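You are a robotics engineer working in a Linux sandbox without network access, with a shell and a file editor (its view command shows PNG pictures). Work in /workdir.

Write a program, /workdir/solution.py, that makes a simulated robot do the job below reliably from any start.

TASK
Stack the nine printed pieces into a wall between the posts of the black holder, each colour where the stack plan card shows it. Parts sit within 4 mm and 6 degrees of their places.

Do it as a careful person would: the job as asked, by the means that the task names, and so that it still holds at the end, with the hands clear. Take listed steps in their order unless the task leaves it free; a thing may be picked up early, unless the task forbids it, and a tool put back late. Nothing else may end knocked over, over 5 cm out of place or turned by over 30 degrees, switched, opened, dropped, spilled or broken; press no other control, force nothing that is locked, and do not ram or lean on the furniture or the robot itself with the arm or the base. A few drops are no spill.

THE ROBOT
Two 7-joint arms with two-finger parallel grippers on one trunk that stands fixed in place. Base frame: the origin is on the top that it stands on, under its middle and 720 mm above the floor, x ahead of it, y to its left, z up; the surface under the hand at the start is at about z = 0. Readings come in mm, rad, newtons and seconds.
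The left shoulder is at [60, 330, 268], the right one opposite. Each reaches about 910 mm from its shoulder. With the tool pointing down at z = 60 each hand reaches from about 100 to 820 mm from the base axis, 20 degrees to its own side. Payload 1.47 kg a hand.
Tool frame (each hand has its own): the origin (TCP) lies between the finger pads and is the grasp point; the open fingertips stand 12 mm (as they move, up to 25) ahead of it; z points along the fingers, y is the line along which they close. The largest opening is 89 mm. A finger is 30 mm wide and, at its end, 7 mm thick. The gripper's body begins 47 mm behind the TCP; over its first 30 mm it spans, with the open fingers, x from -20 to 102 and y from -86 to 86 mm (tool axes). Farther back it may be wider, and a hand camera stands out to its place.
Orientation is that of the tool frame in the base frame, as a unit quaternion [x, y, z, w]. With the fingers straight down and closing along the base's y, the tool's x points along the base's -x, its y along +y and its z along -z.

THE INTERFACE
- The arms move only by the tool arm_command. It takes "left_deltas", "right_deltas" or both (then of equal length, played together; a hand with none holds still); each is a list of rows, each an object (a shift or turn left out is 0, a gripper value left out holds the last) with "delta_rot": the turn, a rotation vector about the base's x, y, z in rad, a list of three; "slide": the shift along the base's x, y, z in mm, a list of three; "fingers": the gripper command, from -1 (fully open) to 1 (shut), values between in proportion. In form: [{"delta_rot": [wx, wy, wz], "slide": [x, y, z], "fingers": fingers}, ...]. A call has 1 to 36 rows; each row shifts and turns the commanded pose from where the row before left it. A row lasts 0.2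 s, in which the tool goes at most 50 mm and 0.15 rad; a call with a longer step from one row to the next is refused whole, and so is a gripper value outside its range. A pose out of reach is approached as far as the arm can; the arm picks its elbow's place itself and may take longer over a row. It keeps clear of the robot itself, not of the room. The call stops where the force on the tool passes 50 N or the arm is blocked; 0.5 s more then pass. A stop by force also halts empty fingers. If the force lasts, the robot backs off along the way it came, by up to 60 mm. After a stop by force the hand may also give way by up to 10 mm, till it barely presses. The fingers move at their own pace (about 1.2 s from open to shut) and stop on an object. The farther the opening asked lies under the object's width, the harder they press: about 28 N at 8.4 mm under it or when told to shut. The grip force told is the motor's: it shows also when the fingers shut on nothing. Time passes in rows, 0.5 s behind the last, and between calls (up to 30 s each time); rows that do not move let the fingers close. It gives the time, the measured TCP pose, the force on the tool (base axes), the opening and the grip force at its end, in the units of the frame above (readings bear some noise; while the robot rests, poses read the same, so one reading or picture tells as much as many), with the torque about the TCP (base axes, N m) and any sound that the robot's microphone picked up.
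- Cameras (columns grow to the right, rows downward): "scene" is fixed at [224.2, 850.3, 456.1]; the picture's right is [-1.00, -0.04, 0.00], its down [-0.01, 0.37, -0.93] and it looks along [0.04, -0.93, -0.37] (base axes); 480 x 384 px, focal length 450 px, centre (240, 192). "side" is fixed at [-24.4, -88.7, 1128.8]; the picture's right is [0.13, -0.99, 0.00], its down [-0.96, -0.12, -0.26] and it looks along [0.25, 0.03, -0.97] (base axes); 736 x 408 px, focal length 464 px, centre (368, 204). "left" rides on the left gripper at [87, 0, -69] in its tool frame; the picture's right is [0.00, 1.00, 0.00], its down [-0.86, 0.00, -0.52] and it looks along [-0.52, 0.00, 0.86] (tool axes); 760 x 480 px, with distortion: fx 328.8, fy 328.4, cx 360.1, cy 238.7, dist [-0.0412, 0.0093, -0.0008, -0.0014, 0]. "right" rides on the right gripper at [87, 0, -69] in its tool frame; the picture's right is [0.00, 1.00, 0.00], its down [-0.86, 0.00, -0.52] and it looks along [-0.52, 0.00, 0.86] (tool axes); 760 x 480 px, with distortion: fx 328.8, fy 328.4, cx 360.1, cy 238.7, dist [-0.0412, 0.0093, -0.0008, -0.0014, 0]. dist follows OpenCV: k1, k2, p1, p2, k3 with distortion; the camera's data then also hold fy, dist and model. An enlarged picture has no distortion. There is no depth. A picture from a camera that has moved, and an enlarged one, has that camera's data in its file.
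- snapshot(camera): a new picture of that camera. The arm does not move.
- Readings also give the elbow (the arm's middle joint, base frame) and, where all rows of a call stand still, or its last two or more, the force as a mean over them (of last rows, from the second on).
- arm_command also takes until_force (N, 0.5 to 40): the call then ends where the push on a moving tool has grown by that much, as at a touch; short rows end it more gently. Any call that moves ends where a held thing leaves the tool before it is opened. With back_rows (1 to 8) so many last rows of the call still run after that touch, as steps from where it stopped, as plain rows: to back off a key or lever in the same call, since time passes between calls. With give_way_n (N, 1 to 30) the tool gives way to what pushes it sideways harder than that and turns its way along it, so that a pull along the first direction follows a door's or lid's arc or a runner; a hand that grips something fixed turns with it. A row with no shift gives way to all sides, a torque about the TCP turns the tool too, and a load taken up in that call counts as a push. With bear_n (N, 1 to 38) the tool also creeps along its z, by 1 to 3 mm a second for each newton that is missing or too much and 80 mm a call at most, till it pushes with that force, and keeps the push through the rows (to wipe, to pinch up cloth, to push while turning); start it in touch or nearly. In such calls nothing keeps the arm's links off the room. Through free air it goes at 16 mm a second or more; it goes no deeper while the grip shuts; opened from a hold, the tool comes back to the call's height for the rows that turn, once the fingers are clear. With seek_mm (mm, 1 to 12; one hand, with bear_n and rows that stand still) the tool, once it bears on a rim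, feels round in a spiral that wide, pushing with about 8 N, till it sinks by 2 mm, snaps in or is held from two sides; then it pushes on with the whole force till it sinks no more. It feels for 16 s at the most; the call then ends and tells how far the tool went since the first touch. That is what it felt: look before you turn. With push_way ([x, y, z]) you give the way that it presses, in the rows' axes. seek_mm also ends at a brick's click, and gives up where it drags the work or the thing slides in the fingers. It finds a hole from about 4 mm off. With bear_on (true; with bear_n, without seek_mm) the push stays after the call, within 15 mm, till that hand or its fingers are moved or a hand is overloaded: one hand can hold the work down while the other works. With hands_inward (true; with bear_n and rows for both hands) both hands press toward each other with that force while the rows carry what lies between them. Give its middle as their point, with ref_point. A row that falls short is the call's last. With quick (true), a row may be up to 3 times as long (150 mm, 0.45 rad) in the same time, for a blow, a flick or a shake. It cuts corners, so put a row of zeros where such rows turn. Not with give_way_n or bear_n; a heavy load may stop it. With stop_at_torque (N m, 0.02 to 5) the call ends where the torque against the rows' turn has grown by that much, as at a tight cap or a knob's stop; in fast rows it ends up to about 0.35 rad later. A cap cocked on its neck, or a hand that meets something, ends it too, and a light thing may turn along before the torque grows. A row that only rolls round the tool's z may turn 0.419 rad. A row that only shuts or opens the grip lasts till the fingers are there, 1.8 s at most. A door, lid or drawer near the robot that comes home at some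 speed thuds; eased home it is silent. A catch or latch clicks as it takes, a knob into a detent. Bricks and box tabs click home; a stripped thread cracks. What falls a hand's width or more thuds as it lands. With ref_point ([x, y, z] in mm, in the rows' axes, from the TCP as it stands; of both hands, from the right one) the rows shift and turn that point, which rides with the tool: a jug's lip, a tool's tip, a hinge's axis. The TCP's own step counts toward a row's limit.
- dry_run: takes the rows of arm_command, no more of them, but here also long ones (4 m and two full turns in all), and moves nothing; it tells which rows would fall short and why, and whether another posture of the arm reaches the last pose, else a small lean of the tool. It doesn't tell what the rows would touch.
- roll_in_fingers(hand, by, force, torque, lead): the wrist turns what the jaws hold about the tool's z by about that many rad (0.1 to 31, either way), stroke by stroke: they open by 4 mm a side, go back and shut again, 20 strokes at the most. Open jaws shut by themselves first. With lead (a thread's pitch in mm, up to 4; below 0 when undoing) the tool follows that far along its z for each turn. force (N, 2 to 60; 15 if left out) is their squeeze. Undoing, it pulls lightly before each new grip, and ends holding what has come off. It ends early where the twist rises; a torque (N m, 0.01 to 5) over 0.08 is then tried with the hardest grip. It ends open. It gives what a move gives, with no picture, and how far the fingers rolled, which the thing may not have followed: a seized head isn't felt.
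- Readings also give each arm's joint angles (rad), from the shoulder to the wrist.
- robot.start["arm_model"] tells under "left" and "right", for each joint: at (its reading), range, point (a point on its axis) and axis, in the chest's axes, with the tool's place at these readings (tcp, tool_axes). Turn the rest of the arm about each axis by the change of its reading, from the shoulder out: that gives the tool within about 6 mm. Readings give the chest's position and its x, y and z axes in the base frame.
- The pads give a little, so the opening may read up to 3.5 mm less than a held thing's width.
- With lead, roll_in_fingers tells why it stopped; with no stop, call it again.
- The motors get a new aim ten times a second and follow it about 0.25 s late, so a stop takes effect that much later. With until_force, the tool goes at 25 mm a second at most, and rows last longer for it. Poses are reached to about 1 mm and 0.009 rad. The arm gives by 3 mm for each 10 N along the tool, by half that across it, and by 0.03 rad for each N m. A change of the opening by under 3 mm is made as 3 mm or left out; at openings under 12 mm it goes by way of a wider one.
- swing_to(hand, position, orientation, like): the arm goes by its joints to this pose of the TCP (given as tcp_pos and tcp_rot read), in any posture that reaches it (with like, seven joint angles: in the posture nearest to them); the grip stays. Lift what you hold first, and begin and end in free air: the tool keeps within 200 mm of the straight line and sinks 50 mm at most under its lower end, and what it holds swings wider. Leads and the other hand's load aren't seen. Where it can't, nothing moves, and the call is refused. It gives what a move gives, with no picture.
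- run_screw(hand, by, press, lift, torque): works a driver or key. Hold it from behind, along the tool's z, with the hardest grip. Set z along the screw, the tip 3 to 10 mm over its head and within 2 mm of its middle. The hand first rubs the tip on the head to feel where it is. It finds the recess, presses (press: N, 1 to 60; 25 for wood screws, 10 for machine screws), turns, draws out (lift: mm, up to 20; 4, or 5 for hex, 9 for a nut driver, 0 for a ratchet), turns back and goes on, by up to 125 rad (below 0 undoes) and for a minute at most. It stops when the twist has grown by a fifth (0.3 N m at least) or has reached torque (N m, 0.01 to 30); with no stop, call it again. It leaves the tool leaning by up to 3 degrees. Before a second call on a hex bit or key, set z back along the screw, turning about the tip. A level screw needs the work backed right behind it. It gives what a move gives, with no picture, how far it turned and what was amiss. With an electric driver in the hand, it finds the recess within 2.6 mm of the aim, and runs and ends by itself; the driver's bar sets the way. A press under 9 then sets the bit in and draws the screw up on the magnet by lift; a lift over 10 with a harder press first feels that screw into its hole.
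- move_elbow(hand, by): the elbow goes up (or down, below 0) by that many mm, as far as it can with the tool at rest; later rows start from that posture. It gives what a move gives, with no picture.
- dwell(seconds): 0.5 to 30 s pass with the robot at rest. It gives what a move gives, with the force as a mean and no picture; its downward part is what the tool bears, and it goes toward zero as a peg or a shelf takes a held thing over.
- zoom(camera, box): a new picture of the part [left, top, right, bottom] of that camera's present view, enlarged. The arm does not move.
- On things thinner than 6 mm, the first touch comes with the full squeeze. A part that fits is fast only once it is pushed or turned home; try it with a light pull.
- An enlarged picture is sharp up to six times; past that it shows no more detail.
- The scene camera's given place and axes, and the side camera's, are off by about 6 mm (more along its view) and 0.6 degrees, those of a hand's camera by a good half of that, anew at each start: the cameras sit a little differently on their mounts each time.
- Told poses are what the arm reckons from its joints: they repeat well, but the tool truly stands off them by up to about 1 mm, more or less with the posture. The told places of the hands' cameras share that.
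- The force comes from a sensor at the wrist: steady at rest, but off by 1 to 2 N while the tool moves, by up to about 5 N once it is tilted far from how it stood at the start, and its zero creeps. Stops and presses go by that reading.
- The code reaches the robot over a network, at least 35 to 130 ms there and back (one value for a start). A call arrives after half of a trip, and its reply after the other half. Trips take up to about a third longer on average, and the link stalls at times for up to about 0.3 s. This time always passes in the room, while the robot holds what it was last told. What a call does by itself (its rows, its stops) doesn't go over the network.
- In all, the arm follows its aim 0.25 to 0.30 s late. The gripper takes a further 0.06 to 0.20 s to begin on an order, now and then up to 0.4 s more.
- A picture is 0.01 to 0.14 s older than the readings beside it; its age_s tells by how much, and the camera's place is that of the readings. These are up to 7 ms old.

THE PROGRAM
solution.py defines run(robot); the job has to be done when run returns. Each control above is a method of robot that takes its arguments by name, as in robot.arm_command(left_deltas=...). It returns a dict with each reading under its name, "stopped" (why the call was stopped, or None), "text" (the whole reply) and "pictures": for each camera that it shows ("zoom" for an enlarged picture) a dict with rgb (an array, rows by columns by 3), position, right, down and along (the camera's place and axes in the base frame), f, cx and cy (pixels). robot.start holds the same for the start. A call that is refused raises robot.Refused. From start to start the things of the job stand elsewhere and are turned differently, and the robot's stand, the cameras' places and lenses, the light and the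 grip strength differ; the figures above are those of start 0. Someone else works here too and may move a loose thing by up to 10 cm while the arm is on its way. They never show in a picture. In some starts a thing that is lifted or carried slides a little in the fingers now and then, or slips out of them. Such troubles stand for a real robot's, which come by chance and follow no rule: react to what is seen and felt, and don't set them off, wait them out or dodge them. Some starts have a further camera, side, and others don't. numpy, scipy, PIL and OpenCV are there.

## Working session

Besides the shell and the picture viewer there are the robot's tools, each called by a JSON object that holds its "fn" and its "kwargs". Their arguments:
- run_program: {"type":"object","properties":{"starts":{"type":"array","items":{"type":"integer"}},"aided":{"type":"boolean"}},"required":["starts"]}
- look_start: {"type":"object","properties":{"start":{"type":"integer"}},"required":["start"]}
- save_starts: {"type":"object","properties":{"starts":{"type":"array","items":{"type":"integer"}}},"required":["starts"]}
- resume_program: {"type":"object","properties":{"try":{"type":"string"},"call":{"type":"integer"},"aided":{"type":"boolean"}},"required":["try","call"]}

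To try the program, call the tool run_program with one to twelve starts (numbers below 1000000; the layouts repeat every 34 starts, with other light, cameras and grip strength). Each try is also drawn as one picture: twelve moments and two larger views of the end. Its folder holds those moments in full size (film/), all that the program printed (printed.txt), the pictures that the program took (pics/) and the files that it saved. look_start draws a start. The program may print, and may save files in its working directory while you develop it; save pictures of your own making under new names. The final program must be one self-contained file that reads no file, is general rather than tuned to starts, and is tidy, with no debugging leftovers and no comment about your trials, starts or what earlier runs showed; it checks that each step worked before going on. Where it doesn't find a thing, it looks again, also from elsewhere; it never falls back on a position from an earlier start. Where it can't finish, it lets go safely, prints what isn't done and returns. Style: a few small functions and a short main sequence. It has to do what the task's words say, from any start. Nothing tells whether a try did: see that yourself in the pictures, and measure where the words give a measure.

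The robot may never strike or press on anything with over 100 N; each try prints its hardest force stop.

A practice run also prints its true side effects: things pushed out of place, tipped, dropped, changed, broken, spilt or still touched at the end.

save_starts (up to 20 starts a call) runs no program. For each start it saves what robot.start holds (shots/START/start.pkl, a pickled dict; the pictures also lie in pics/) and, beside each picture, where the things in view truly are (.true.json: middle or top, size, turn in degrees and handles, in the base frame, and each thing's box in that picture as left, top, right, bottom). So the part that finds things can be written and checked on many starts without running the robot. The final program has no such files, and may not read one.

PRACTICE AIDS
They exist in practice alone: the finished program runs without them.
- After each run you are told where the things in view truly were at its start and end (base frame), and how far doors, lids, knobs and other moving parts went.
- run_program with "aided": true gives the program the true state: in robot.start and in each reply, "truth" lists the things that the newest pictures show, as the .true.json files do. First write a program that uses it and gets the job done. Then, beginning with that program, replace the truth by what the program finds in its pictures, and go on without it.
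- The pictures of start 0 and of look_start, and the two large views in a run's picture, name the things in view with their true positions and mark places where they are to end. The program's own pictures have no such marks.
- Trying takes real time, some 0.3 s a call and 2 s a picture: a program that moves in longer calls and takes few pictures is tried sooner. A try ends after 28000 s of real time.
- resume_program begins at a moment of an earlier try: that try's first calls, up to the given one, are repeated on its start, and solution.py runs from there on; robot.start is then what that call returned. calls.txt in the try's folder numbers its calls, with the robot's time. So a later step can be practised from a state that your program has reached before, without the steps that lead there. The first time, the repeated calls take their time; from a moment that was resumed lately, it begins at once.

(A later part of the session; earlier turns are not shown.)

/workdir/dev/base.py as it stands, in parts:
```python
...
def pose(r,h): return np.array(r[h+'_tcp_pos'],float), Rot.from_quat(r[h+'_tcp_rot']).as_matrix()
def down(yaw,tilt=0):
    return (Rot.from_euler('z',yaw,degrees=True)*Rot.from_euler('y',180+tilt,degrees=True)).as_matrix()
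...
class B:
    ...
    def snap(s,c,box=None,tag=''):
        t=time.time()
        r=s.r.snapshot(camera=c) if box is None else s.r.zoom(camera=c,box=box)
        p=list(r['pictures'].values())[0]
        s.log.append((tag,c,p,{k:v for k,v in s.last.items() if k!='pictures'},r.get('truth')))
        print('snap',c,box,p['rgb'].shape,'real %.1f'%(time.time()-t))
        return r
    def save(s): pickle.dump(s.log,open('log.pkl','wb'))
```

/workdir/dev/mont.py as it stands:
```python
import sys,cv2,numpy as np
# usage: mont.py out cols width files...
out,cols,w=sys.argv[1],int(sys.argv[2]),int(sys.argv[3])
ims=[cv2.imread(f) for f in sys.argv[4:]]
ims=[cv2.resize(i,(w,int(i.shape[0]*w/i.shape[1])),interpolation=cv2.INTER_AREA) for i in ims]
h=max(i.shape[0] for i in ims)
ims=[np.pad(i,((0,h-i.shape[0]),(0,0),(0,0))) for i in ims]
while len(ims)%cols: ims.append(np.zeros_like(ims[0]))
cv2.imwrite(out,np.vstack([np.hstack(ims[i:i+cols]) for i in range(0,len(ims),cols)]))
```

View /workdir/dev/m.png

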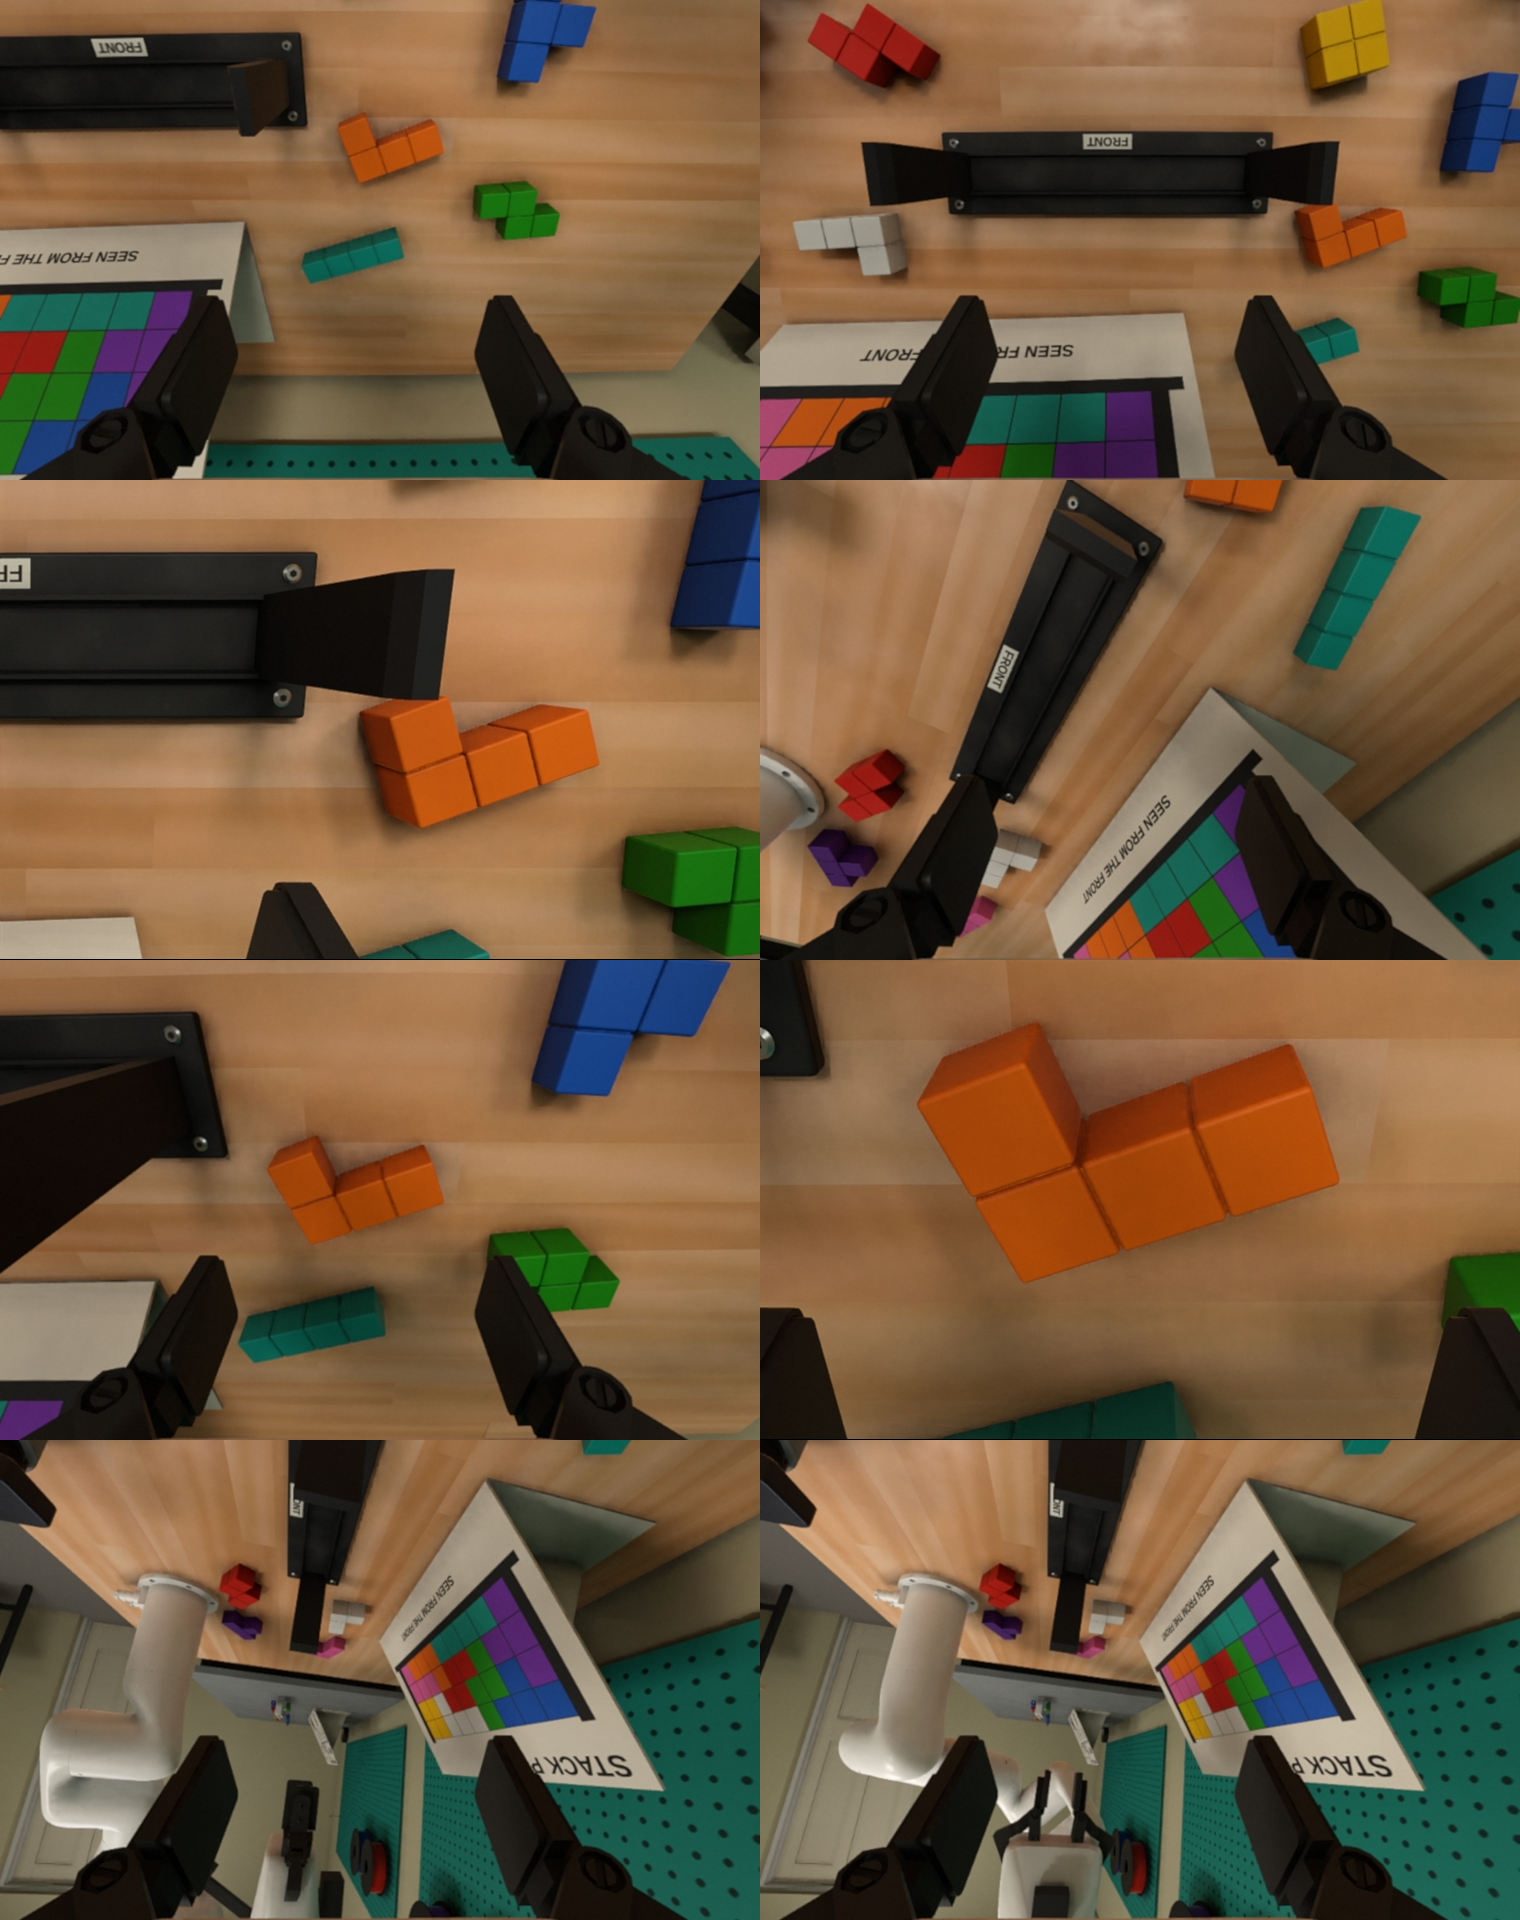

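```bash
cd /workdir && cat > dev/kin0.py <<'EOF'
import pickle,numpy as np
from scipy.spatial.transform import Rotation as Rot
np.set_printoptions(precision=3,suppress=True,linewidth=150)
st=pickle.load(open('shots/0/start.pkl','rb'))
log=pickle.load(open('runs/003_start0/log.pkl','rb'))
def fk(m,q):
    R=np.eye(3);t=np.zeros(3);ax=[];pt=[]
    for a,p,q0,qi in zip(m['axis'],m['point'],m['at'],q):
        a=np.array(a)/np.linalg.norm(a);p=np.array(p)
        ax.append(R@a);pt.append(R@p+t)
        Ri=Rot.from_rotvec(a*(qi-q0)).as_matrix()
        t=t+R@(p-Ri@p);R=R@Ri
    P=R@np.array(m['tcp'])+t
    J=np.array([np.r_[np.cross(a,P-p)/1000,a] for a,p in zip(ax,pt)]).T
    return P+[0,0,268],R@np.array(m['tool_axes']).T,J
for h in('left','right'):
  m=st['arm_model'][h]
  print(fk(m,np.zeros(7))[:2])
  prev=st
  for tag,c,p,r,tr in log:
    q0=np.array(prev[h+'_joint angles']);q1=np.array(r[h+'_joint angles'])
    if abs(q0-q1).max()<.01: continue
    P0,R0,_=fk(m,q0);P1,R1,_=fk(m,q1)
    q=q0.copy();w=Rot.from_matrix(R1@R0.T).as_rotvec()
    for s in np.linspace(0,1,200):
        P,R,J=fk(m,q)
        e=np.r_[(P0+s*(P1-P0)-P)/1000,Rot.from_matrix(Rot.from_rotvec(s*w).as_matrix()@R0@R.T).as_rotvec()]
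        q+=np.linalg.pinv(J)@e
    print(h,P1-r[h+'_tcp_pos'],q1,q-q1)
    prev=r
EOF
python3 dev/kin0.py; python3 dev/mont.py dev/m.png 5 380 $(for s in 1 3 4 5 7 8 9 10 13 16 17 18 20 24 30; do echo shots/$s/pics/000_left.png shots/$s/pics/000_right.png; done); for s in 1 3 4 5 7; do cat shots/$s/pics/000_left.json; echo; done
```

```text
(array([ -40.971,  330.071, 1150.251]), array([[-1.,  0., -0.],
       [-0., -1.,  0.],
       [-0.,  0.,  1.]]))
left [ 0.265 -0.233 -0.116] [ 1.073 -0.532 -0.424  2.426 -0.225  1.22  -2.358] [ 0.011 -0.002 -0.009 -0.    -0.005  0.001  0.005]
left [-0.26  -0.233 -0.513] [ 1.196  0.194 -0.429  1.831  0.321  1.403 -2.477] [ 0.015  0.001 -0.016 -0.     0.003  0.001 -0.002]
left [-0.349  0.335 -0.332] [ 1.991 -0.358 -1.065  2.292 -0.351  1.054 -3.061] [-0.743  0.179  0.681  0.012  0.282 -0.051 -0.226]
left [ 0.261 -0.05   0.182] [ 1.37  -0.548 -0.909  2.738 -0.572  0.85  -2.203] [ 0.001 -0.    -0.001 -0.    -0.001  0.     0.001]
left [ 0.161  0.021 -0.022] [ 1.778 -2.014 -0.951  2.765 -1.115  1.436 -3.058] [-0.367  0.491 -0.006  0.06   0.392 -0.464 -0.315]
(array([ -41.071, -329.9  , 1150.253]), array([[-1., -0., -0.],
       [ 0., -1.,  0.],
       [-0.,  0.,  1.]]))
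right [-0.125 -0.002  0.009] [ 1.314 -0.716 -0.485  2.367 -0.311  1.443 -2.169] [ 0.105 -0.039 -0.066 -0.005 -0.055  0.025  0.06 ]
right [ 0.223 -0.024  0.22 ] [ 2.285 -1.391 -0.778  2.269 -0.859  2.004 -3.063] [-0.559  0.472  0.064  0.069  0.318 -0.422 -0.418]
{"position": [222.0, 239.6, 470.2], "right": [-0.0017, 1.0, 0.0006], "down": [0.8567, 0.0011, 0.5158], "along": [0.5158, 0.0014, -0.8567], "f": 328.8, "cx": 360.1, "cy": 238.7, "fy": 328.4, "dist": [-0.0412, 0.0093, -0.0008, -0.0014, 0], "model": "radial", "age_s": 0.073}
{"position": [268.2, 549.0, 463.5], "right": [-0.0012, 1.0, -0.0014], "down": [0.8561, 0.0018, 0.5169], "along": [0.5169, -0.0006, -0.8561], "f": 328.8, "cx": 360.1, "cy": 238.7, "fy": 328.4, "dist": [-0.0412, 0.0093, -0.0008, -0.0014, 0], "model": "radial", "age_s": 0.031}
{"position": [-18.5, 729.5, 367.8], "right": [0.0003, 1.0, -0.0002], "down": [0.8559, -0.0001, 0.5172], "along": [0.5172, -0.0003, -0.8559], "f": 328.8, "cx": 360.1, "cy": 238.7, "fy": 328.4, "dist": [-0.0412, 0.0093, -0.0008, -0.0014, 0], "model": "radial", "age_s": 0.032}
{"position": [230.5, 229.6, 442.8], "right": [0.0016, 1.0, -0.0016], "down": [0.8562, -0.0005, 0.5168], "along": [0.5168, -0.0021, -0.8562], "f": 328.8, "cx": 360.1, "cy": 238.7, "fy": 328.4, "dist": [-0.0412, 0.0093, -0.0008, -0.0014, 0], "model": "radial", "age_s": 0.038}
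{"position": [377.8, -30.9, 404.2], "right": [0.0003, 1.0, 0.0014], "down": [0.8566, -0.001, 0.516], "along": [0.516, 0.001, -0.8566], "f": 328.8, "cx": 360.1, "cy": 238.7, "fy": 328.4, "dist": [-0.0412, 0.0093, -0.0008, -0.0014, 0], "model": "radial", "age_s": 0.104}
```

View /workdir/dev/m.png

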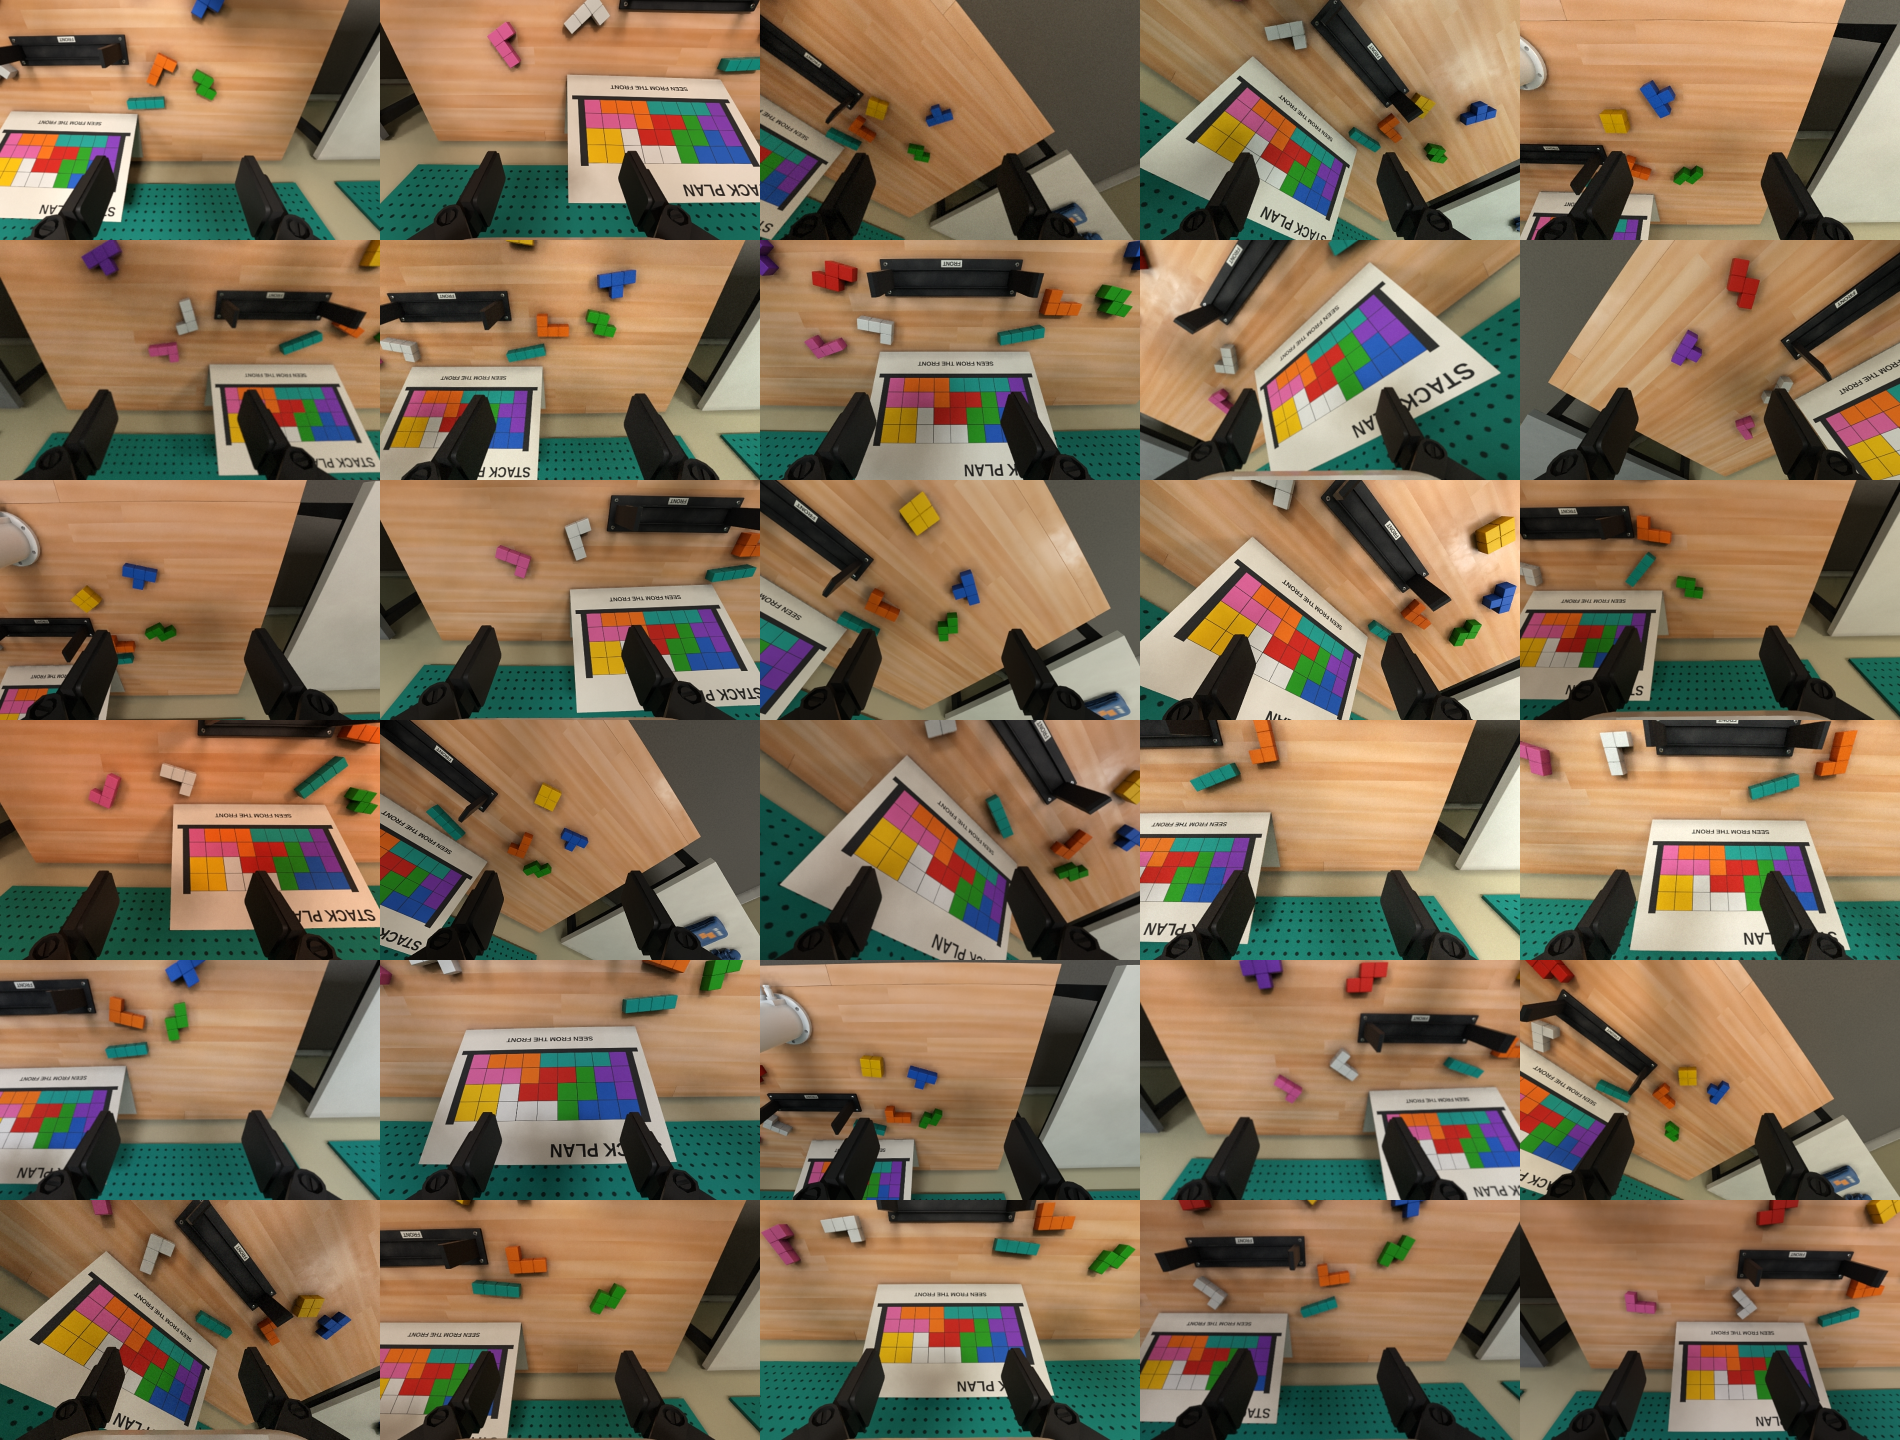

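```bash
cd /workdir && python3 -c "
import pickle,numpy as np
from scipy.spatial.transform import Rotation as Rot
np.set_printoptions(precision=2,suppress=True,linewidth=170)
seen={}
for s in range(34):
    d=pickle.load(open(f'shots/{s}/start.pkl','rb'))
    for h in('left','right'):
        p=d['pictures'][h];R=Rot.from_quat(d[h+'_tcp_rot']).as_matrix()
        k=(p['rgb'].shape,p['f'],p.get('fy'),p['cx'],p['cy'],str(p.get('dist')),p.get('model'))
        seen.setdefault(k,[]).append((s,h[0],(R.T@(p['position']-d[h+'_tcp_pos'])).round().tolist(),(R.T@p['along']).round(2).tolist()))
    print(s,np.array(d['left_joint angles']),np.array(d['right_joint angles']),d['pictures']['scene']['position'].round(),d['pictures']['scene']['rgb'].shape,d['pictures']['scene']['f'],d['pictures']['scene'].get('model'))
for k,v in seen.items(): print(k,sorted({a[0] for a in v}),v[0],v[-1])
"; python3 dev/mont.py dev/m.png 4 480 $(for s in 1 2 3 5 7 9 13 18; do echo shots/$s/pics/000_scene.png; done)
```

```text
0 [ 0.94 -0.77 -0.55  2.28 -0.37  1.55 -2.61] [ 1.81 -0.48 -1.49  1.68 -0.48  1.51 -2.77] [224. 850. 456.] (384, 480, 3) 450.4 None
1 [ 0.85 -0.72 -0.29  2.12 -0.19  1.72 -2.54] [ 1.65 -1.02 -0.91  1.94 -0.78  1.88 -2.37] [384. 832. 516.] (384, 480, 3) 454.5 None
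2 [ 1.4  -0.88 -0.75  2.16 -0.56  1.68 -2.34] [ 0.75 -0.23 -0.09  1.78 -0.02  1.58 -2.48] [ 470. 1192.  482.] (384, 480, 3) 527.5 None
3 [-0.96 -0.36  0.25  1.91  0.09  1.58  2.41] [ 0.83  0.15  0.08  1.48 -0.01  1.51 -2.24] [ 725. 1074.  561.] (384, 480, 3) 471.8 None
4 [-1.49 -0.27 -0.05  2.11 -0.01  1.29  1.6 ] [ 0.89 -0.05  0.08  1.67  0.    1.52 -2.16] [  61. 1266.  363.] (384, 480, 3) 419.8 None
5 [ 1.12 -0.78 -0.44  2.19 -0.31  1.68 -2.38] [ 0.74 -0.23 -0.07  1.96 -0.01  1.41 -2.46] [  70. -955.  354.] (384, 480, 3) 453.2 None
6 [-0.42 -0.18  0.12  2.02  0.02  1.29  2.83] [ 0.75 -0.27  0.08  1.85  0.02  1.56 -2.31] [536. 899. 401.] (384, 480, 3) 484.4 None
7 [ 0.68  0.22  0.06  1.45 -0.01  1.47 -2.4 ] [-1.09 -0.43  0.46  2.21  0.19  1.32  2.43] [  581. -1186.   416.] (384, 480, 3) 440.4 None
8 [-1.51 -0.26 -0.03  1.99 -0.01  1.42  1.6 ] [ 0.75  0.05  0.08  1.61 -0.    1.48 -2.3 ] [-270. 1470.  467.] (384, 480, 3) 527.5 None
9 [-0.75 -0.3   0.32  2.12  0.09  1.3   2.68] [ 0.79  0.08  0.08  1.69 -0.01  1.37 -2.28] [ 755. 1049.  512.] (384, 480, 3) 451.3 None
10 [-0.91 -0.36  0.27  1.92  0.09  1.57  2.48] [ 0.56  0.2   0.17  1.4  -0.03  1.55 -2.42] [ 184. 1131.  360.] (384, 480, 3) 376.8 None
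11 [-0.93 -0.51  0.55  2.09  0.26  1.5   2.68] [ 1.64 -1.03 -0.91  1.97 -0.79  1.86 -2.37] [337. 845. 556.] (384, 480, 3) 424.1 None
12 [ 0.66 -0.61 -0.35  2.22 -0.2   1.51 -2.77] [ 0.63 -0.18  0.07  1.96  0.01  1.36 -2.45] [ 182. -976.  469.] (384, 480, 3) 466.2 None
13 [-1.26 -0.35  0.66  1.86  0.21  1.56  2.51] [ 0.54  0.17  0.18  1.57 -0.03  1.4  -2.42] [ 822. 1428.  492.] (384, 480, 3) 527.5 None
14 [ 1.41 -0.93 -0.71  2.12 -0.56  1.77 -2.33] [ 0.71 -0.22 -0.04  1.96 -0.01  1.4  -2.47] [578. 750. 574.] (384, 480, 3) 418.5 None
15 [ 1.01 -0.87 -0.54  2.19 -0.41  1.74 -2.57] [ 0.44  0.13  0.25  1.59 -0.03  1.43 -2.45] [ 486. 1197.  705.] (384, 480, 3) 527.5 None
16 [ 1.37 -0.89 -0.81  2.09 -0.6   1.73 -2.46] [ 0.82 -0.3  -0.17  2.   -0.05  1.44 -2.48] [ 190. -962.  592.] (384, 480, 3) 427.3 None
17 [ 1.   -0.84 -0.54  2.17 -0.4   1.72 -2.58] [ 0.48  0.08  0.17  1.61 -0.02  1.45 -2.49] [395. 815. 460.] (384, 480, 3) 449.6 None
18 [-1.53 -0.25 -0.02  1.9  -0.    1.5   1.59] [ 0.9  -0.07  0.07  1.71  0.01  1.5  -2.17] [  48. 1209.  385.] (384, 480, 3) 477.9 None
19 [ 1.43 -0.77 -0.81  2.17 -0.53  1.56 -2.35] [ 0.78 -0.24 -0.11  1.88 -0.03  1.5  -2.46] [ 480. -921.  412.] (384, 480, 3) 430.7 None
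20 [-0.7  -0.63  0.16  2.09  0.09  1.68  2.58] [ 0.81  0.12  0.08  1.59 -0.01  1.42 -2.25] [ 826. 1034.  503.] (384, 480, 3) 473.3 None
21 [ 0.98 -0.8  -0.55  2.23 -0.38  1.62 -2.59] [ 0.72 -0.3   0.09  1.85  0.02  1.58 -2.33] [305. 855. 422.] (384, 480, 3) 427.7 None
22 [-0.52 -0.31  0.09  2.11  0.03  1.33  2.7 ] [ 0.22  0.21  0.44  1.46 -0.09  1.49 -2.48] [  76. -953.  381.] (384, 480, 3) 446.7 None
23 [-0.63 -0.38  0.07  2.06  0.02  1.45  2.57] [ 0.58  0.2   0.16  1.58 -0.03  1.36 -2.4 ] [-622. 1130.  430.] (384, 480, 3) 527.5 None
24 [ 1.13 -0.73 -0.65  2.24 -0.42  1.53 -2.51] [ 0.5  -0.    0.07  1.57 -0.    1.58 -2.57] [  320. -1349.   608.] (384, 480, 3) 527.5 None
25 [ 1.39 -0.8  -0.83  1.91 -0.57  1.8  -2.55] [ 0.54  0.17  0.18  1.62 -0.03  1.36 -2.42] [ 617. -883.  473.] (384, 480, 3) 415.9 None
26 [ 0.78 -0.59 -0.23  2.17 -0.13  1.56 -2.56] [ 0.65 -0.15  0.07  1.93  0.01  1.36 -2.44] [ 86. 830. 583.] (384, 480, 3) 512.6 None
27 [ 1.08 -0.78 -0.65  2.12 -0.44  1.67 -2.61] [ 0.79 -0.26 -0.13  2.01 -0.03  1.39 -2.47] [ -52. 1149.  539.] (384, 480, 3) 527.5 None
28 [ 0.68 -0.59 -0.38  2.33 -0.21  1.38 -2.74] [ 0.65 -0.2   0.02  1.91  0.01  1.44 -2.47] [ 265. -908.  592.] (384, 480, 3) 428.4 None
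29 [-0.94 -0.34  0.46  2.15  0.15  1.29  2.6 ] [ 0.85 -0.09  0.1   1.67  0.01  1.57 -2.2 ] [ 286. 1210.  511.] (384, 480, 3) 421.6 None
30 [-0.79 -0.49  0.21  2.02  0.09  1.6   2.54] [ 0.88 -0.05  0.09  1.64  0.    1.55 -2.17] [-344. 1798.  788.] (384, 480, 3) 527.5 None
31 [-0.96 -0.41  0.3   2.08  0.12  1.46  2.45] [ 0.73  0.04  0.11  1.69 -0.01  1.41 -2.3 ] [1017. 1645.  854.] (384, 480, 3) 527.5 None
32 [ 1.26 -0.8  -0.71  2.21 -0.49  1.58 -2.43] [ 0.74 -0.29  0.08  1.89  0.02  1.54 -2.32] [ 380. 1190.  555.] (384, 480, 3) 527.5 None
33 [ 1.24 -0.73 -0.63  2.   -0.41  1.75 -2.48] [ 0.65 -0.12  0.07  1.97  0.01  1.3  -2.42] [  479. -1183.   684.] (384, 480, 3) 527.5 None
((480, 760, 3), 328.8, 328.4, 360.1, 238.7, '[-0.04  0.01 -0.   -0.    0.  ]', 'radial') [0, 1, 2, 3, 4, 5, 6, 7, 8, 9, 10, 11, 12, 13, 14, 15, 16, 17, 18, 19, 20, 21, 22, 23, 24, 25, 26, 27, 28, 29, 30, 31, 32, 33] (0, 'l', [88.0, -1.0, -70.0], [-0.52, 0.0, 0.86]) (33, 'r', [87.0, 0.0, -69.0], [-0.52, -0.0, 0.86])
```

View /workdir/dev/m.png

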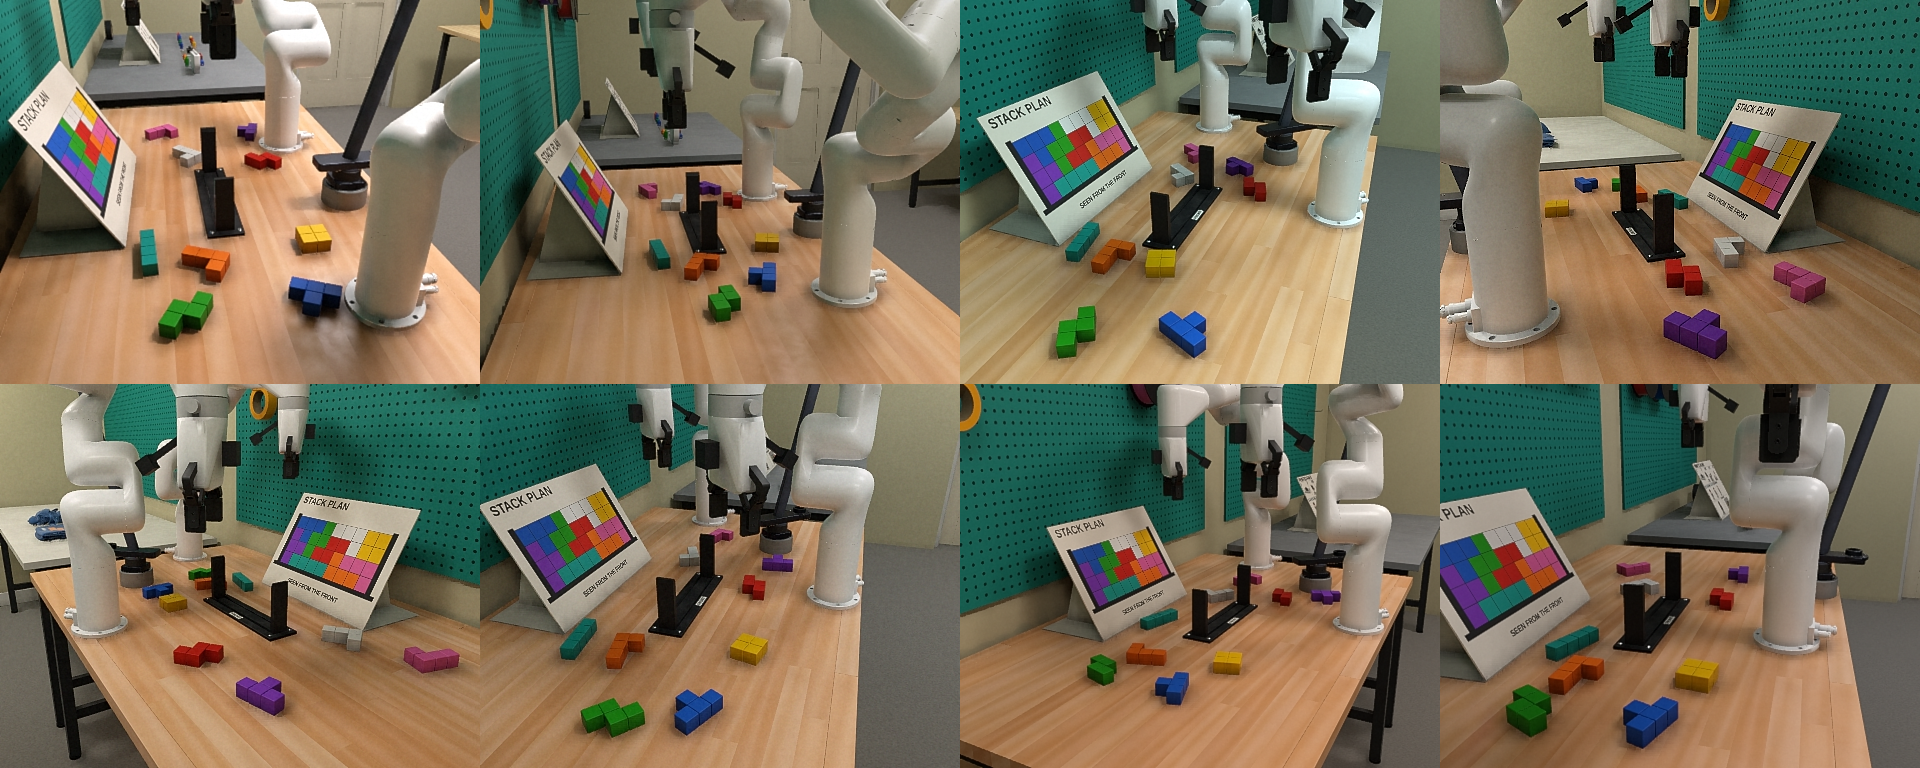

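```bash
cd /workdir && cat >> dev/base.py <<'EOF'
def T(p=(0,0,0),R=np.eye(3)):
    M=np.eye(4);M[:3,:3]=R;M[:3,3]=p;return M
class Kin:
    def __init__(s,start,h):
        m=start['arm_model'][h]; c=np.array([0,0,268.])
        s.at=np.array(m['at']); s.lo,s.hi=np.array(m['range']).T
        s.pt=np.array(m['point'])+c; s.ax=np.array(m['axis']); s.ax/=np.linalg.norm(s.ax,axis=1)[:,None]
        s.tool=T(np.array(m['tcp'])+c,Rot.from_matrix(np.array(m['tool_axes']).T).as_matrix())
    def links(s,q):
        out=[];M=np.tile(np.eye(4),(len(q),1,1))
        for j in range(7):
            S=np.tile(np.eye(4),(len(q),1,1))
            S[:,:3,:3]=Rot.from_rotvec(np.outer(q[:,j]-s.at[j],s.ax[j])).as_matrix()
            S[:,:3,3]=s.pt[j]-S[:,:3,:3]@s.pt[j]
            M=M@S;out.append(M)
        return np.stack(out,1)
    def ik(s,G,q,n=60):
        q=q.copy()
        for _ in range(n):
            L=s.links(q);M=L[:,6]@s.tool
            a=np.einsum('njab,jb->nja',L[...,:3,:3],s.ax);p=np.einsum('njab,jb->nja',L[...,:3,:3],s.pt)+L[...,:3,3]
            J=np.concatenate([np.cross(a,M[:,None,:3,3]-p)/300,a],2)
            e=np.c_[(G[...,:3,3]-M[:,:3,3])/300,Rot.from_matrix(G[...,:3,:3]@M[:,:3,:3].transpose(0,2,1)).as_rotvec()]
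            d=(J@np.linalg.solve(J.transpose(0,2,1)@J+1e-3*np.eye(6),e[...,None]))[...,0]
            q=np.clip(q+d/np.maximum(1,abs(d).max(1)/.4)[:,None],s.lo+.1,s.hi-.1)
        return q,np.linalg.norm(e,axis=1)<2e-3
CAM=T([87,0,-69],np.array([[0,1,0],[-.8556,0,-.5176],[-.5176,0,.8556]]).T)
def look(eye,at,dn):
    z=np.array(at,float)-eye;z/=np.linalg.norm(z);x=np.cross(dn,z);x/=np.linalg.norm(x)
    return T(eye,np.c_[x,np.cross(z,x),z])@np.linalg.inv(CAM)
def swing(b,h,G):
    k=Kin(b.r.start,h);q0=np.array(b.last[h+'_joint angles'])
    rng=np.random.default_rng(0)
    az=np.arctan2(*(G[:2,3]-k.pt[0,:2])[::-1])*k.ax[0,2]
    nom=np.array([az,-.3,0,2,0,1.4,0])
    q,ok=k.ik(G,nom+rng.normal(size=(200,7))*[.5,.3,.4,.3,.7,.4,2])
    if not ok.any(): print('no ik',h,G[:3,3]); return False
    q=q[ok];q=q[np.argmin((((q-nom)*[1,1,1,1,.5,.5,.1])**2).sum(1))]
    t=time.time();t0=b.last['time_s']
    try: b.last=b.r.swing_to(hand=h,position=G[:3,3].tolist(),orientation=Rot.from_matrix(G[:3,:3]).as_quat().tolist(),like=q.tolist())
    except b.r.Refused as e: print('refused',h,G[:3,3].round(),e); return False
    p,R=pose(b.last,h)
    print('swing',h,G[:3,3].round(),'dq',np.round(q-q0,2),'qerr',np.round(b.last[h+'_joint angles']-q,3),'perr',(p-G[:3,3]).round(1),b.last['stopped'],'sim %.1f real %.1f'%(b.last['time_s']-t0,time.time()-t))
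    return True
EOF
cat dev/base.py > solution.py; cat >> solution.py <<'EOF'
def run(robot):
    np.set_printoptions(suppress=True,linewidth=200)
    b=B(robot)
    swing(b,'right',T([280,-230,300],down(180)))
    if swing(b,'left',look([280,230,420],[280,-230,380],[0,0,-1])):
        b.snap('left',tag='hand side');b.snap('left',[233,150,487,310],'hand side')
        swing(b,'right',T([280,-230,300],down(90)))
        b.snap('left',[233,150,487,310],'hand front open')
        b.last=robot.arm_command(right_deltas=[{'fingers':0.4}])
        b.snap('left',[233,150,487,310],'hand front 27')
        b.last=robot.arm_command(right_deltas=[{'fingers':-1}])
    swing(b,'right',T([200,-600,350],down(120)))
    if swing(b,'left',look([330,0,330],[0,0,130],[0,0,-1])): b.snap('left',tag='mast')
    if swing(b,'left',look([60,130,420],[0,0,0],[-1,0,0])): b.snap('left',tag='mast')
    H=np.array([277,-47,30])
    for eye,dn in [([277,-47,330],[1,0,0]),([277,-47,330],[0,1,0]),([277,-47,330],[-1,0,0]),([277,100,300],[0,-1,0]),([150,-47,300],[1,0,0]),([390,-47,330],[-1,0,0]),([277,-160,300],[0,1,0])]:
        if swing(b,'left',look(eye,H,dn)): b.snap('left',tag='holder')
    if swing(b,'left',look([277,-20,240],[277,-170,10],[0,-1,0])):
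        b.snap('left',tag='holder');b.snap('left',[300,200,420,280],tag='groove')
    if swing(b,'left',look([140,80,260],[277,80,70],[1,0,0])):
        b.snap('left',tag='holder');b.snap('left',[260,170,460,310],tag='post')
    if swing(b,'left',look([260,-150,420],[500,-180,130],[1,0,0])): b.snap('left',tag='card')
    b.snap('scene');b.snap('side')
    b.save()
EOF
```

```text
(no output)
```

{"fn": "run_program", "kwargs": {"starts": [0]}}

```text
start 0: the program ran to its end; ended at 53 s after 30 calls; force stops 0; side effects: none; picture: runs/004_start0/film.png
truly, at the start (base frame, mm): teal straight piece middle [460.0, 143.0, 14.0], turned -71.0 degrees; purple t-shaped piece middle [166.0, -403.0, 14.0], turned 24.0 degrees; orange l-shaped piece middle [328.0, 180.0, 14.0], turned 111.0 degrees; pink l-shaped piece middle [330.0, -452.0, 14.0], turned -109.0 degrees; red zigzag piece middle [174.0, -249.0, 14.0], turned -126.0 degrees; green zigzag piece middle [404.0, 315.0, 14.0], turned 5.0 degrees; blue t-shaped piece middle [238.0, 303.0, 14.0], turned 177.0 degrees; white l-shaped piece middle [349.0, -296.0, 14.0], turned 94.0 degrees; yellow square piece middle [173.0, 156.0, 14.0], turned 16.0 degrees; stack plan card middle [525.0, -181.0, 133.0], turned -88.0 degrees
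truly, at the end (base frame, mm): teal straight piece middle [460.0, 143.0, 14.0], turned -71.0 degrees; purple t-shaped piece middle [166.0, -403.0, 14.0], turned 24.0 degrees; orange l-shaped piece middle [328.0, 180.0, 14.0], turned 111.0 degrees; pink l-shaped piece middle [330.0, -452.0, 14.0], turned -109.0 degrees; red zigzag piece middle [174.0, -249.0, 14.0], turned -126.0 degrees; green zigzag piece middle [404.0, 315.0, 14.0], turned 5.0 degrees; blue t-shaped piece middle [238.0, 303.0, 14.0], turned 177.0 degrees; white l-shaped piece middle [349.0, -296.0, 14.0], turned 94.0 degrees; yellow square piece middle [173.0, 156.0, 14.0], turned 16.0 degrees; stack plan card middle [525.0, -181.0, 133.0], turned -88.0 degrees
056  0.001 -0.019 -0.018  0.02 ] perr [ 0.1  0.2 -0.2] None sim 2.4 real 2.0
snap left None (480, 760, 3) real 1.9
swing left [  8. 101. 326.] dq [ 1.4  -1.61  0.23  0.95 -1.13 -0.78  4.77] qerr [-0.088 -0.019  0.051  0.004  0.051 -0.023 -0.064] perr [-0.4  0.   0. ] None sim 6.3 real 4.1
snap left None (480, 760, 3) real 1.4
refused left [316. -47. 226.] it found no way there; nothing moved
swing left [277.  -8. 226.] dq [-0.96  0.48 -0.3   0.11  0.86 -0.88 -3.22] qerr [-0.002  0.003 -0.001 -0.003 -0.     0.005 -0.002] perr [ 0.6  0.8 -0. ] None sim 4.6 real 3.1
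snap left None (480, 760, 3) real 1.2
swing left [238. -47. 226.] dq [ 0.28  0.23  0.2  -0.27 -1.18  0.36  2.8 ] qerr [-0.011 -0.     0.009 -0.003  0.006 -0.002 -0.007] perr [ 0.1 -0.3  0.3] None sim 4.1 real 3.0
snap left None (480, 760, 3) real 1.4
swing left [277.  16. 227.] dq [-0.25 -0.01 -0.13 -0.09  0.59  0.17  0.86] qerr [-0.01   0.002  0.007 -0.003  0.004  0.004 -0.002] perr [ 0.  -0.   0.3] None sim 1.9 real 1.1
snap left None (480, 760, 3) real 1.1
swing left [229. -47. 222.] dq [ 0.17  0.12 -0.05 -0.1   0.12 -0.01 -4.64] qerr [ 0.049 -0.002 -0.045  0.003 -0.009 -0.005  0.007] perr [-0.1 -0.3  0.1] None sim 6.2 real 3.6
snap left None (480, 760, 3) real 1.4
swing left [317. -47. 246.] dq [-0.17  0.02  0.11 -0.06 -0.27 -0.1   3.2 ] qerr [-0.14  -0.004  0.134  0.002  0.026 -0.004 -0.02 ] perr [-0.3  0.3 -0.1] None sim 4.5 real 2.8
snap left None (480, 760, 3) real 1.2
swing left [277. -84. 219.] dq [ 0.22  0.04 -0.19  0.04  0.24 -0.12 -1.67] qerr [-0.129 -0.001  0.128  0.     0.009  0.002 -0.008] perr [0.1 0.3 0.1] None sim 2.9 real 1.6
snap left None (480, 760, 3) real 1.4
swing left [ 277. -109.  174.] dq [ 0.16  0.19 -0.11 -0.11 -0.08  0.02  3.24] qerr [-0.033 -0.001  0.035  0.001 -0.007 -0.001  0.011] perr [-0.3  0.1 -0.1] None sim 4.5 real 2.7
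snap left None (480, 760, 3) real 1.1
snap left [300, 200, 420, 280] (479, 760, 3) real 0.9
swing left [232.  80. 198.] dq [-0.09 -0.7  -0.01  0.59 -0.08  0.1  -4.78] qerr [ 0.007 -0.001 -0.005 -0.    -0.005 -0.     0.004] perr [-0.3  0.   0.4] None sim 6.4 real 4.4
snap left None (480, 760, 3) real 1.3
snap left [260, 170, 460, 310] (479, 760, 3) real 0.8
swing left [ 356. -156.  365.] dq [ 0.05  0.78 -0.   -1.21 -0.01  0.31  0.03] qerr [-0.052  0.004  0.06  -0.003 -0.011  0.003  0.008] perr [ 0.1 -0.7 -0.2] None sim 2.3 real 1.8
snap left None (480, 760, 3) real 1.2
snap scene None (384, 480, 3) real 0.5
snap side None (408, 736, 3) real 0.6
```

```bash
cd /workdir/runs/004_start0; head -12 printed.txt | grep -v snap; ls pics/*.png | tr '\n' ' '; cd /workdir; cat > dev/g1.py <<'EOF'
import sys; sys.path.insert(0,'dev')
from base import *
import cv2
log=pickle.load(open('runs/004_start0/log.pkl','rb'))
def proj(p,X):
    R=np.array([p['right'],p['down'],p['along']]);c=(X-p['position'])@R.T
    K=np.array([[p['f'],0,p['cx']],[0,p.get('fy',p['f']),p['cy']],[0,0,1]])
    return cv2.projectPoints(c.reshape(-1,3),np.zeros(3),np.zeros(3),K,np.array(p.get('dist',np.zeros(5))))[0].reshape(X.shape[:-1]+(2,))-.5
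def rect(p,O,U,V,ur,vr,s=2,g=20,gam=1):
    u,v=np.meshgrid(np.arange(ur[0],ur[1],1/s),np.arange(vr[0],vr[1],1/s))
    m=proj(p,O+u[...,None]*np.array(U)+v[...,None]*np.array(V)).astype('f4')
    im=cv2.remap(p['rgb'][...,::-1],m[...,0],m[...,1],cv2.INTER_LINEAR); im=(255*(im/255)**gam).astype('u1');o=im.copy()
    for a in range(ur[0],ur[1],g): x=int((a-ur[0])*s);cv2.line(o,(x,0),(x,9999),(0,255,255),1);cv2.putText(im,str(a),(x+1,10),0,.35,(0,0,255));cv2.putText(o,str(a),(x+1,10),0,.35,(0,0,255))
    for a in range(vr[0],vr[1],g): y=int((a-vr[0])*s);cv2.line(o,(0,y),(9999,y),(0,255,255),1);cv2.putText(im,str(a),(0,y-1),0,.35,(0,0,255));cv2.putText(o,str(a),(0,y-1),0,.35,(0,0,255))
    return cv2.addWeighted(im,.7,o,.3,0)
if __name__=='__main__':
    for i,l in enumerate(log): print(i,l[0],l[2]['position'],l[2]['f'])
    ims=[]
    for i,ax in((1,0),(2,1),(3,1)):
        P,R=pose(log[i][3],'right'); ims.append(rect(log[i][2],P,R[:,ax],R[:,2],(-120,140),(-260,40),2.4,gam=.6))
    cv2.imwrite('dev/m.png',np.hstack(ims))
EOF
python3 dev/g1.py
```

```text
swing right [ 280. -230.  300.] dq [-1.38 -0.35  1.49  0.82  0.48 -0.03  3.2 ] qerr [-0.012  0.004  0.008 -0.002  0.007  0.002 -0.01 ] perr [-0.2  0.1 -0.3] None sim 4.4 real 3.4
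refused left [280. 130. 372.] it found no way there; nothing moved
swing right [ 200. -600.  350.] dq [-1.52  0.25 -0.   -0.28 -0.    0.03 -0.47] qerr [ 0.038  0.002 -0.029 -0.001 -0.016  0.001  0.012] perr [-0.6 -0.8 -0.5] None sim 2.7 real 1.9
swing left [261.   0. 243.] dq [-0.3   1.43  0.46 -0.67  1.17  0.74  0.01] qerr [-0.043 -0.003  0.056  0.001 -0.019 -0.018  0.02 ] perr [ 0.1  0.2 -0.2] None sim 2.4 real 2.0
swing left [  8. 101. 326.] dq [ 1.4  -1.61  0.23  0.95 -1.13 -0.78  4.77] qerr [-0.088 -0.019  0.051  0.004  0.051 -0.023 -0.064] perr [-0.4  0.   0. ] None sim 6.3 real 4.1
refused left [316. -47. 226.] it found no way there; nothing moved
swing left [277.  -8. 226.] dq [-0.96  0.48 -0.3   0.11  0.86 -0.88 -3.22] qerr [-0.002  0.003 -0.001 -0.003 -0.     0.005 -0.002] perr [ 0.6  0.8 -0. ] None sim 4.6 real 3.1
swing left [238. -47. 226.] dq [ 0.28  0.23  0.2  -0.27 -1.18  0.36  2.8 ] qerr [-0.011 -0.     0.009 -0.003  0.006 -0.002 -0.007] perr [ 0.1 -0.3  0.3] None sim 4.1 real 3.0
pics/000_left.png pics/000_right.png pics/000_scene.png pics/000_side.png pics/006_left.png pics/009_left.png pics/012_left.png pics/015_left.png pics/017_left.png pics/020_left.png pics/022_left.png pics/025_left.png pics/027_left.png pics/028_zoom.png pics/031_left.png pics/032_zoom.png pics/034_left.png pics/035_scene.png pics/036_side.png 0 mast [329.   -1.6 329.9] 328.8
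1 mast [ 58.8 128.7 420.1] 328.8
2 holder [276.6 -47.3 330.1] 328.8
3 holder [276.1 -48.1 330.5] 328.8
4 holder [276.1  98.5 300.8] 328.8
5 holder [148.9 -48.  300.2] 328.8
6 holder [388.7 -47.5 330.1] 328.8
7 holder [ 275.7 -160.7  300.3] 328.8
8 holder [275.3 -21.1 240.5] 328.8
9 groove [275.3 -21.1 240.5] 1961.6
10 holder [138.9  79.2 260.6] 328.8
11 post [138.9  79.2 260.7] 1116.6
12 card [ 259.2 -151.6  420.6] 328.8
13  [224.2 850.3 456.1] 450.4
14  [ -24.4  -88.7 1128.8] 464.1/workdir/dev/g1.py:11: RuntimeWarning: overflow encountered in cast
  m=proj(p,O+u[...,None]*np.array(U)+v[...,None]*np.array(V)).astype('f4')
```

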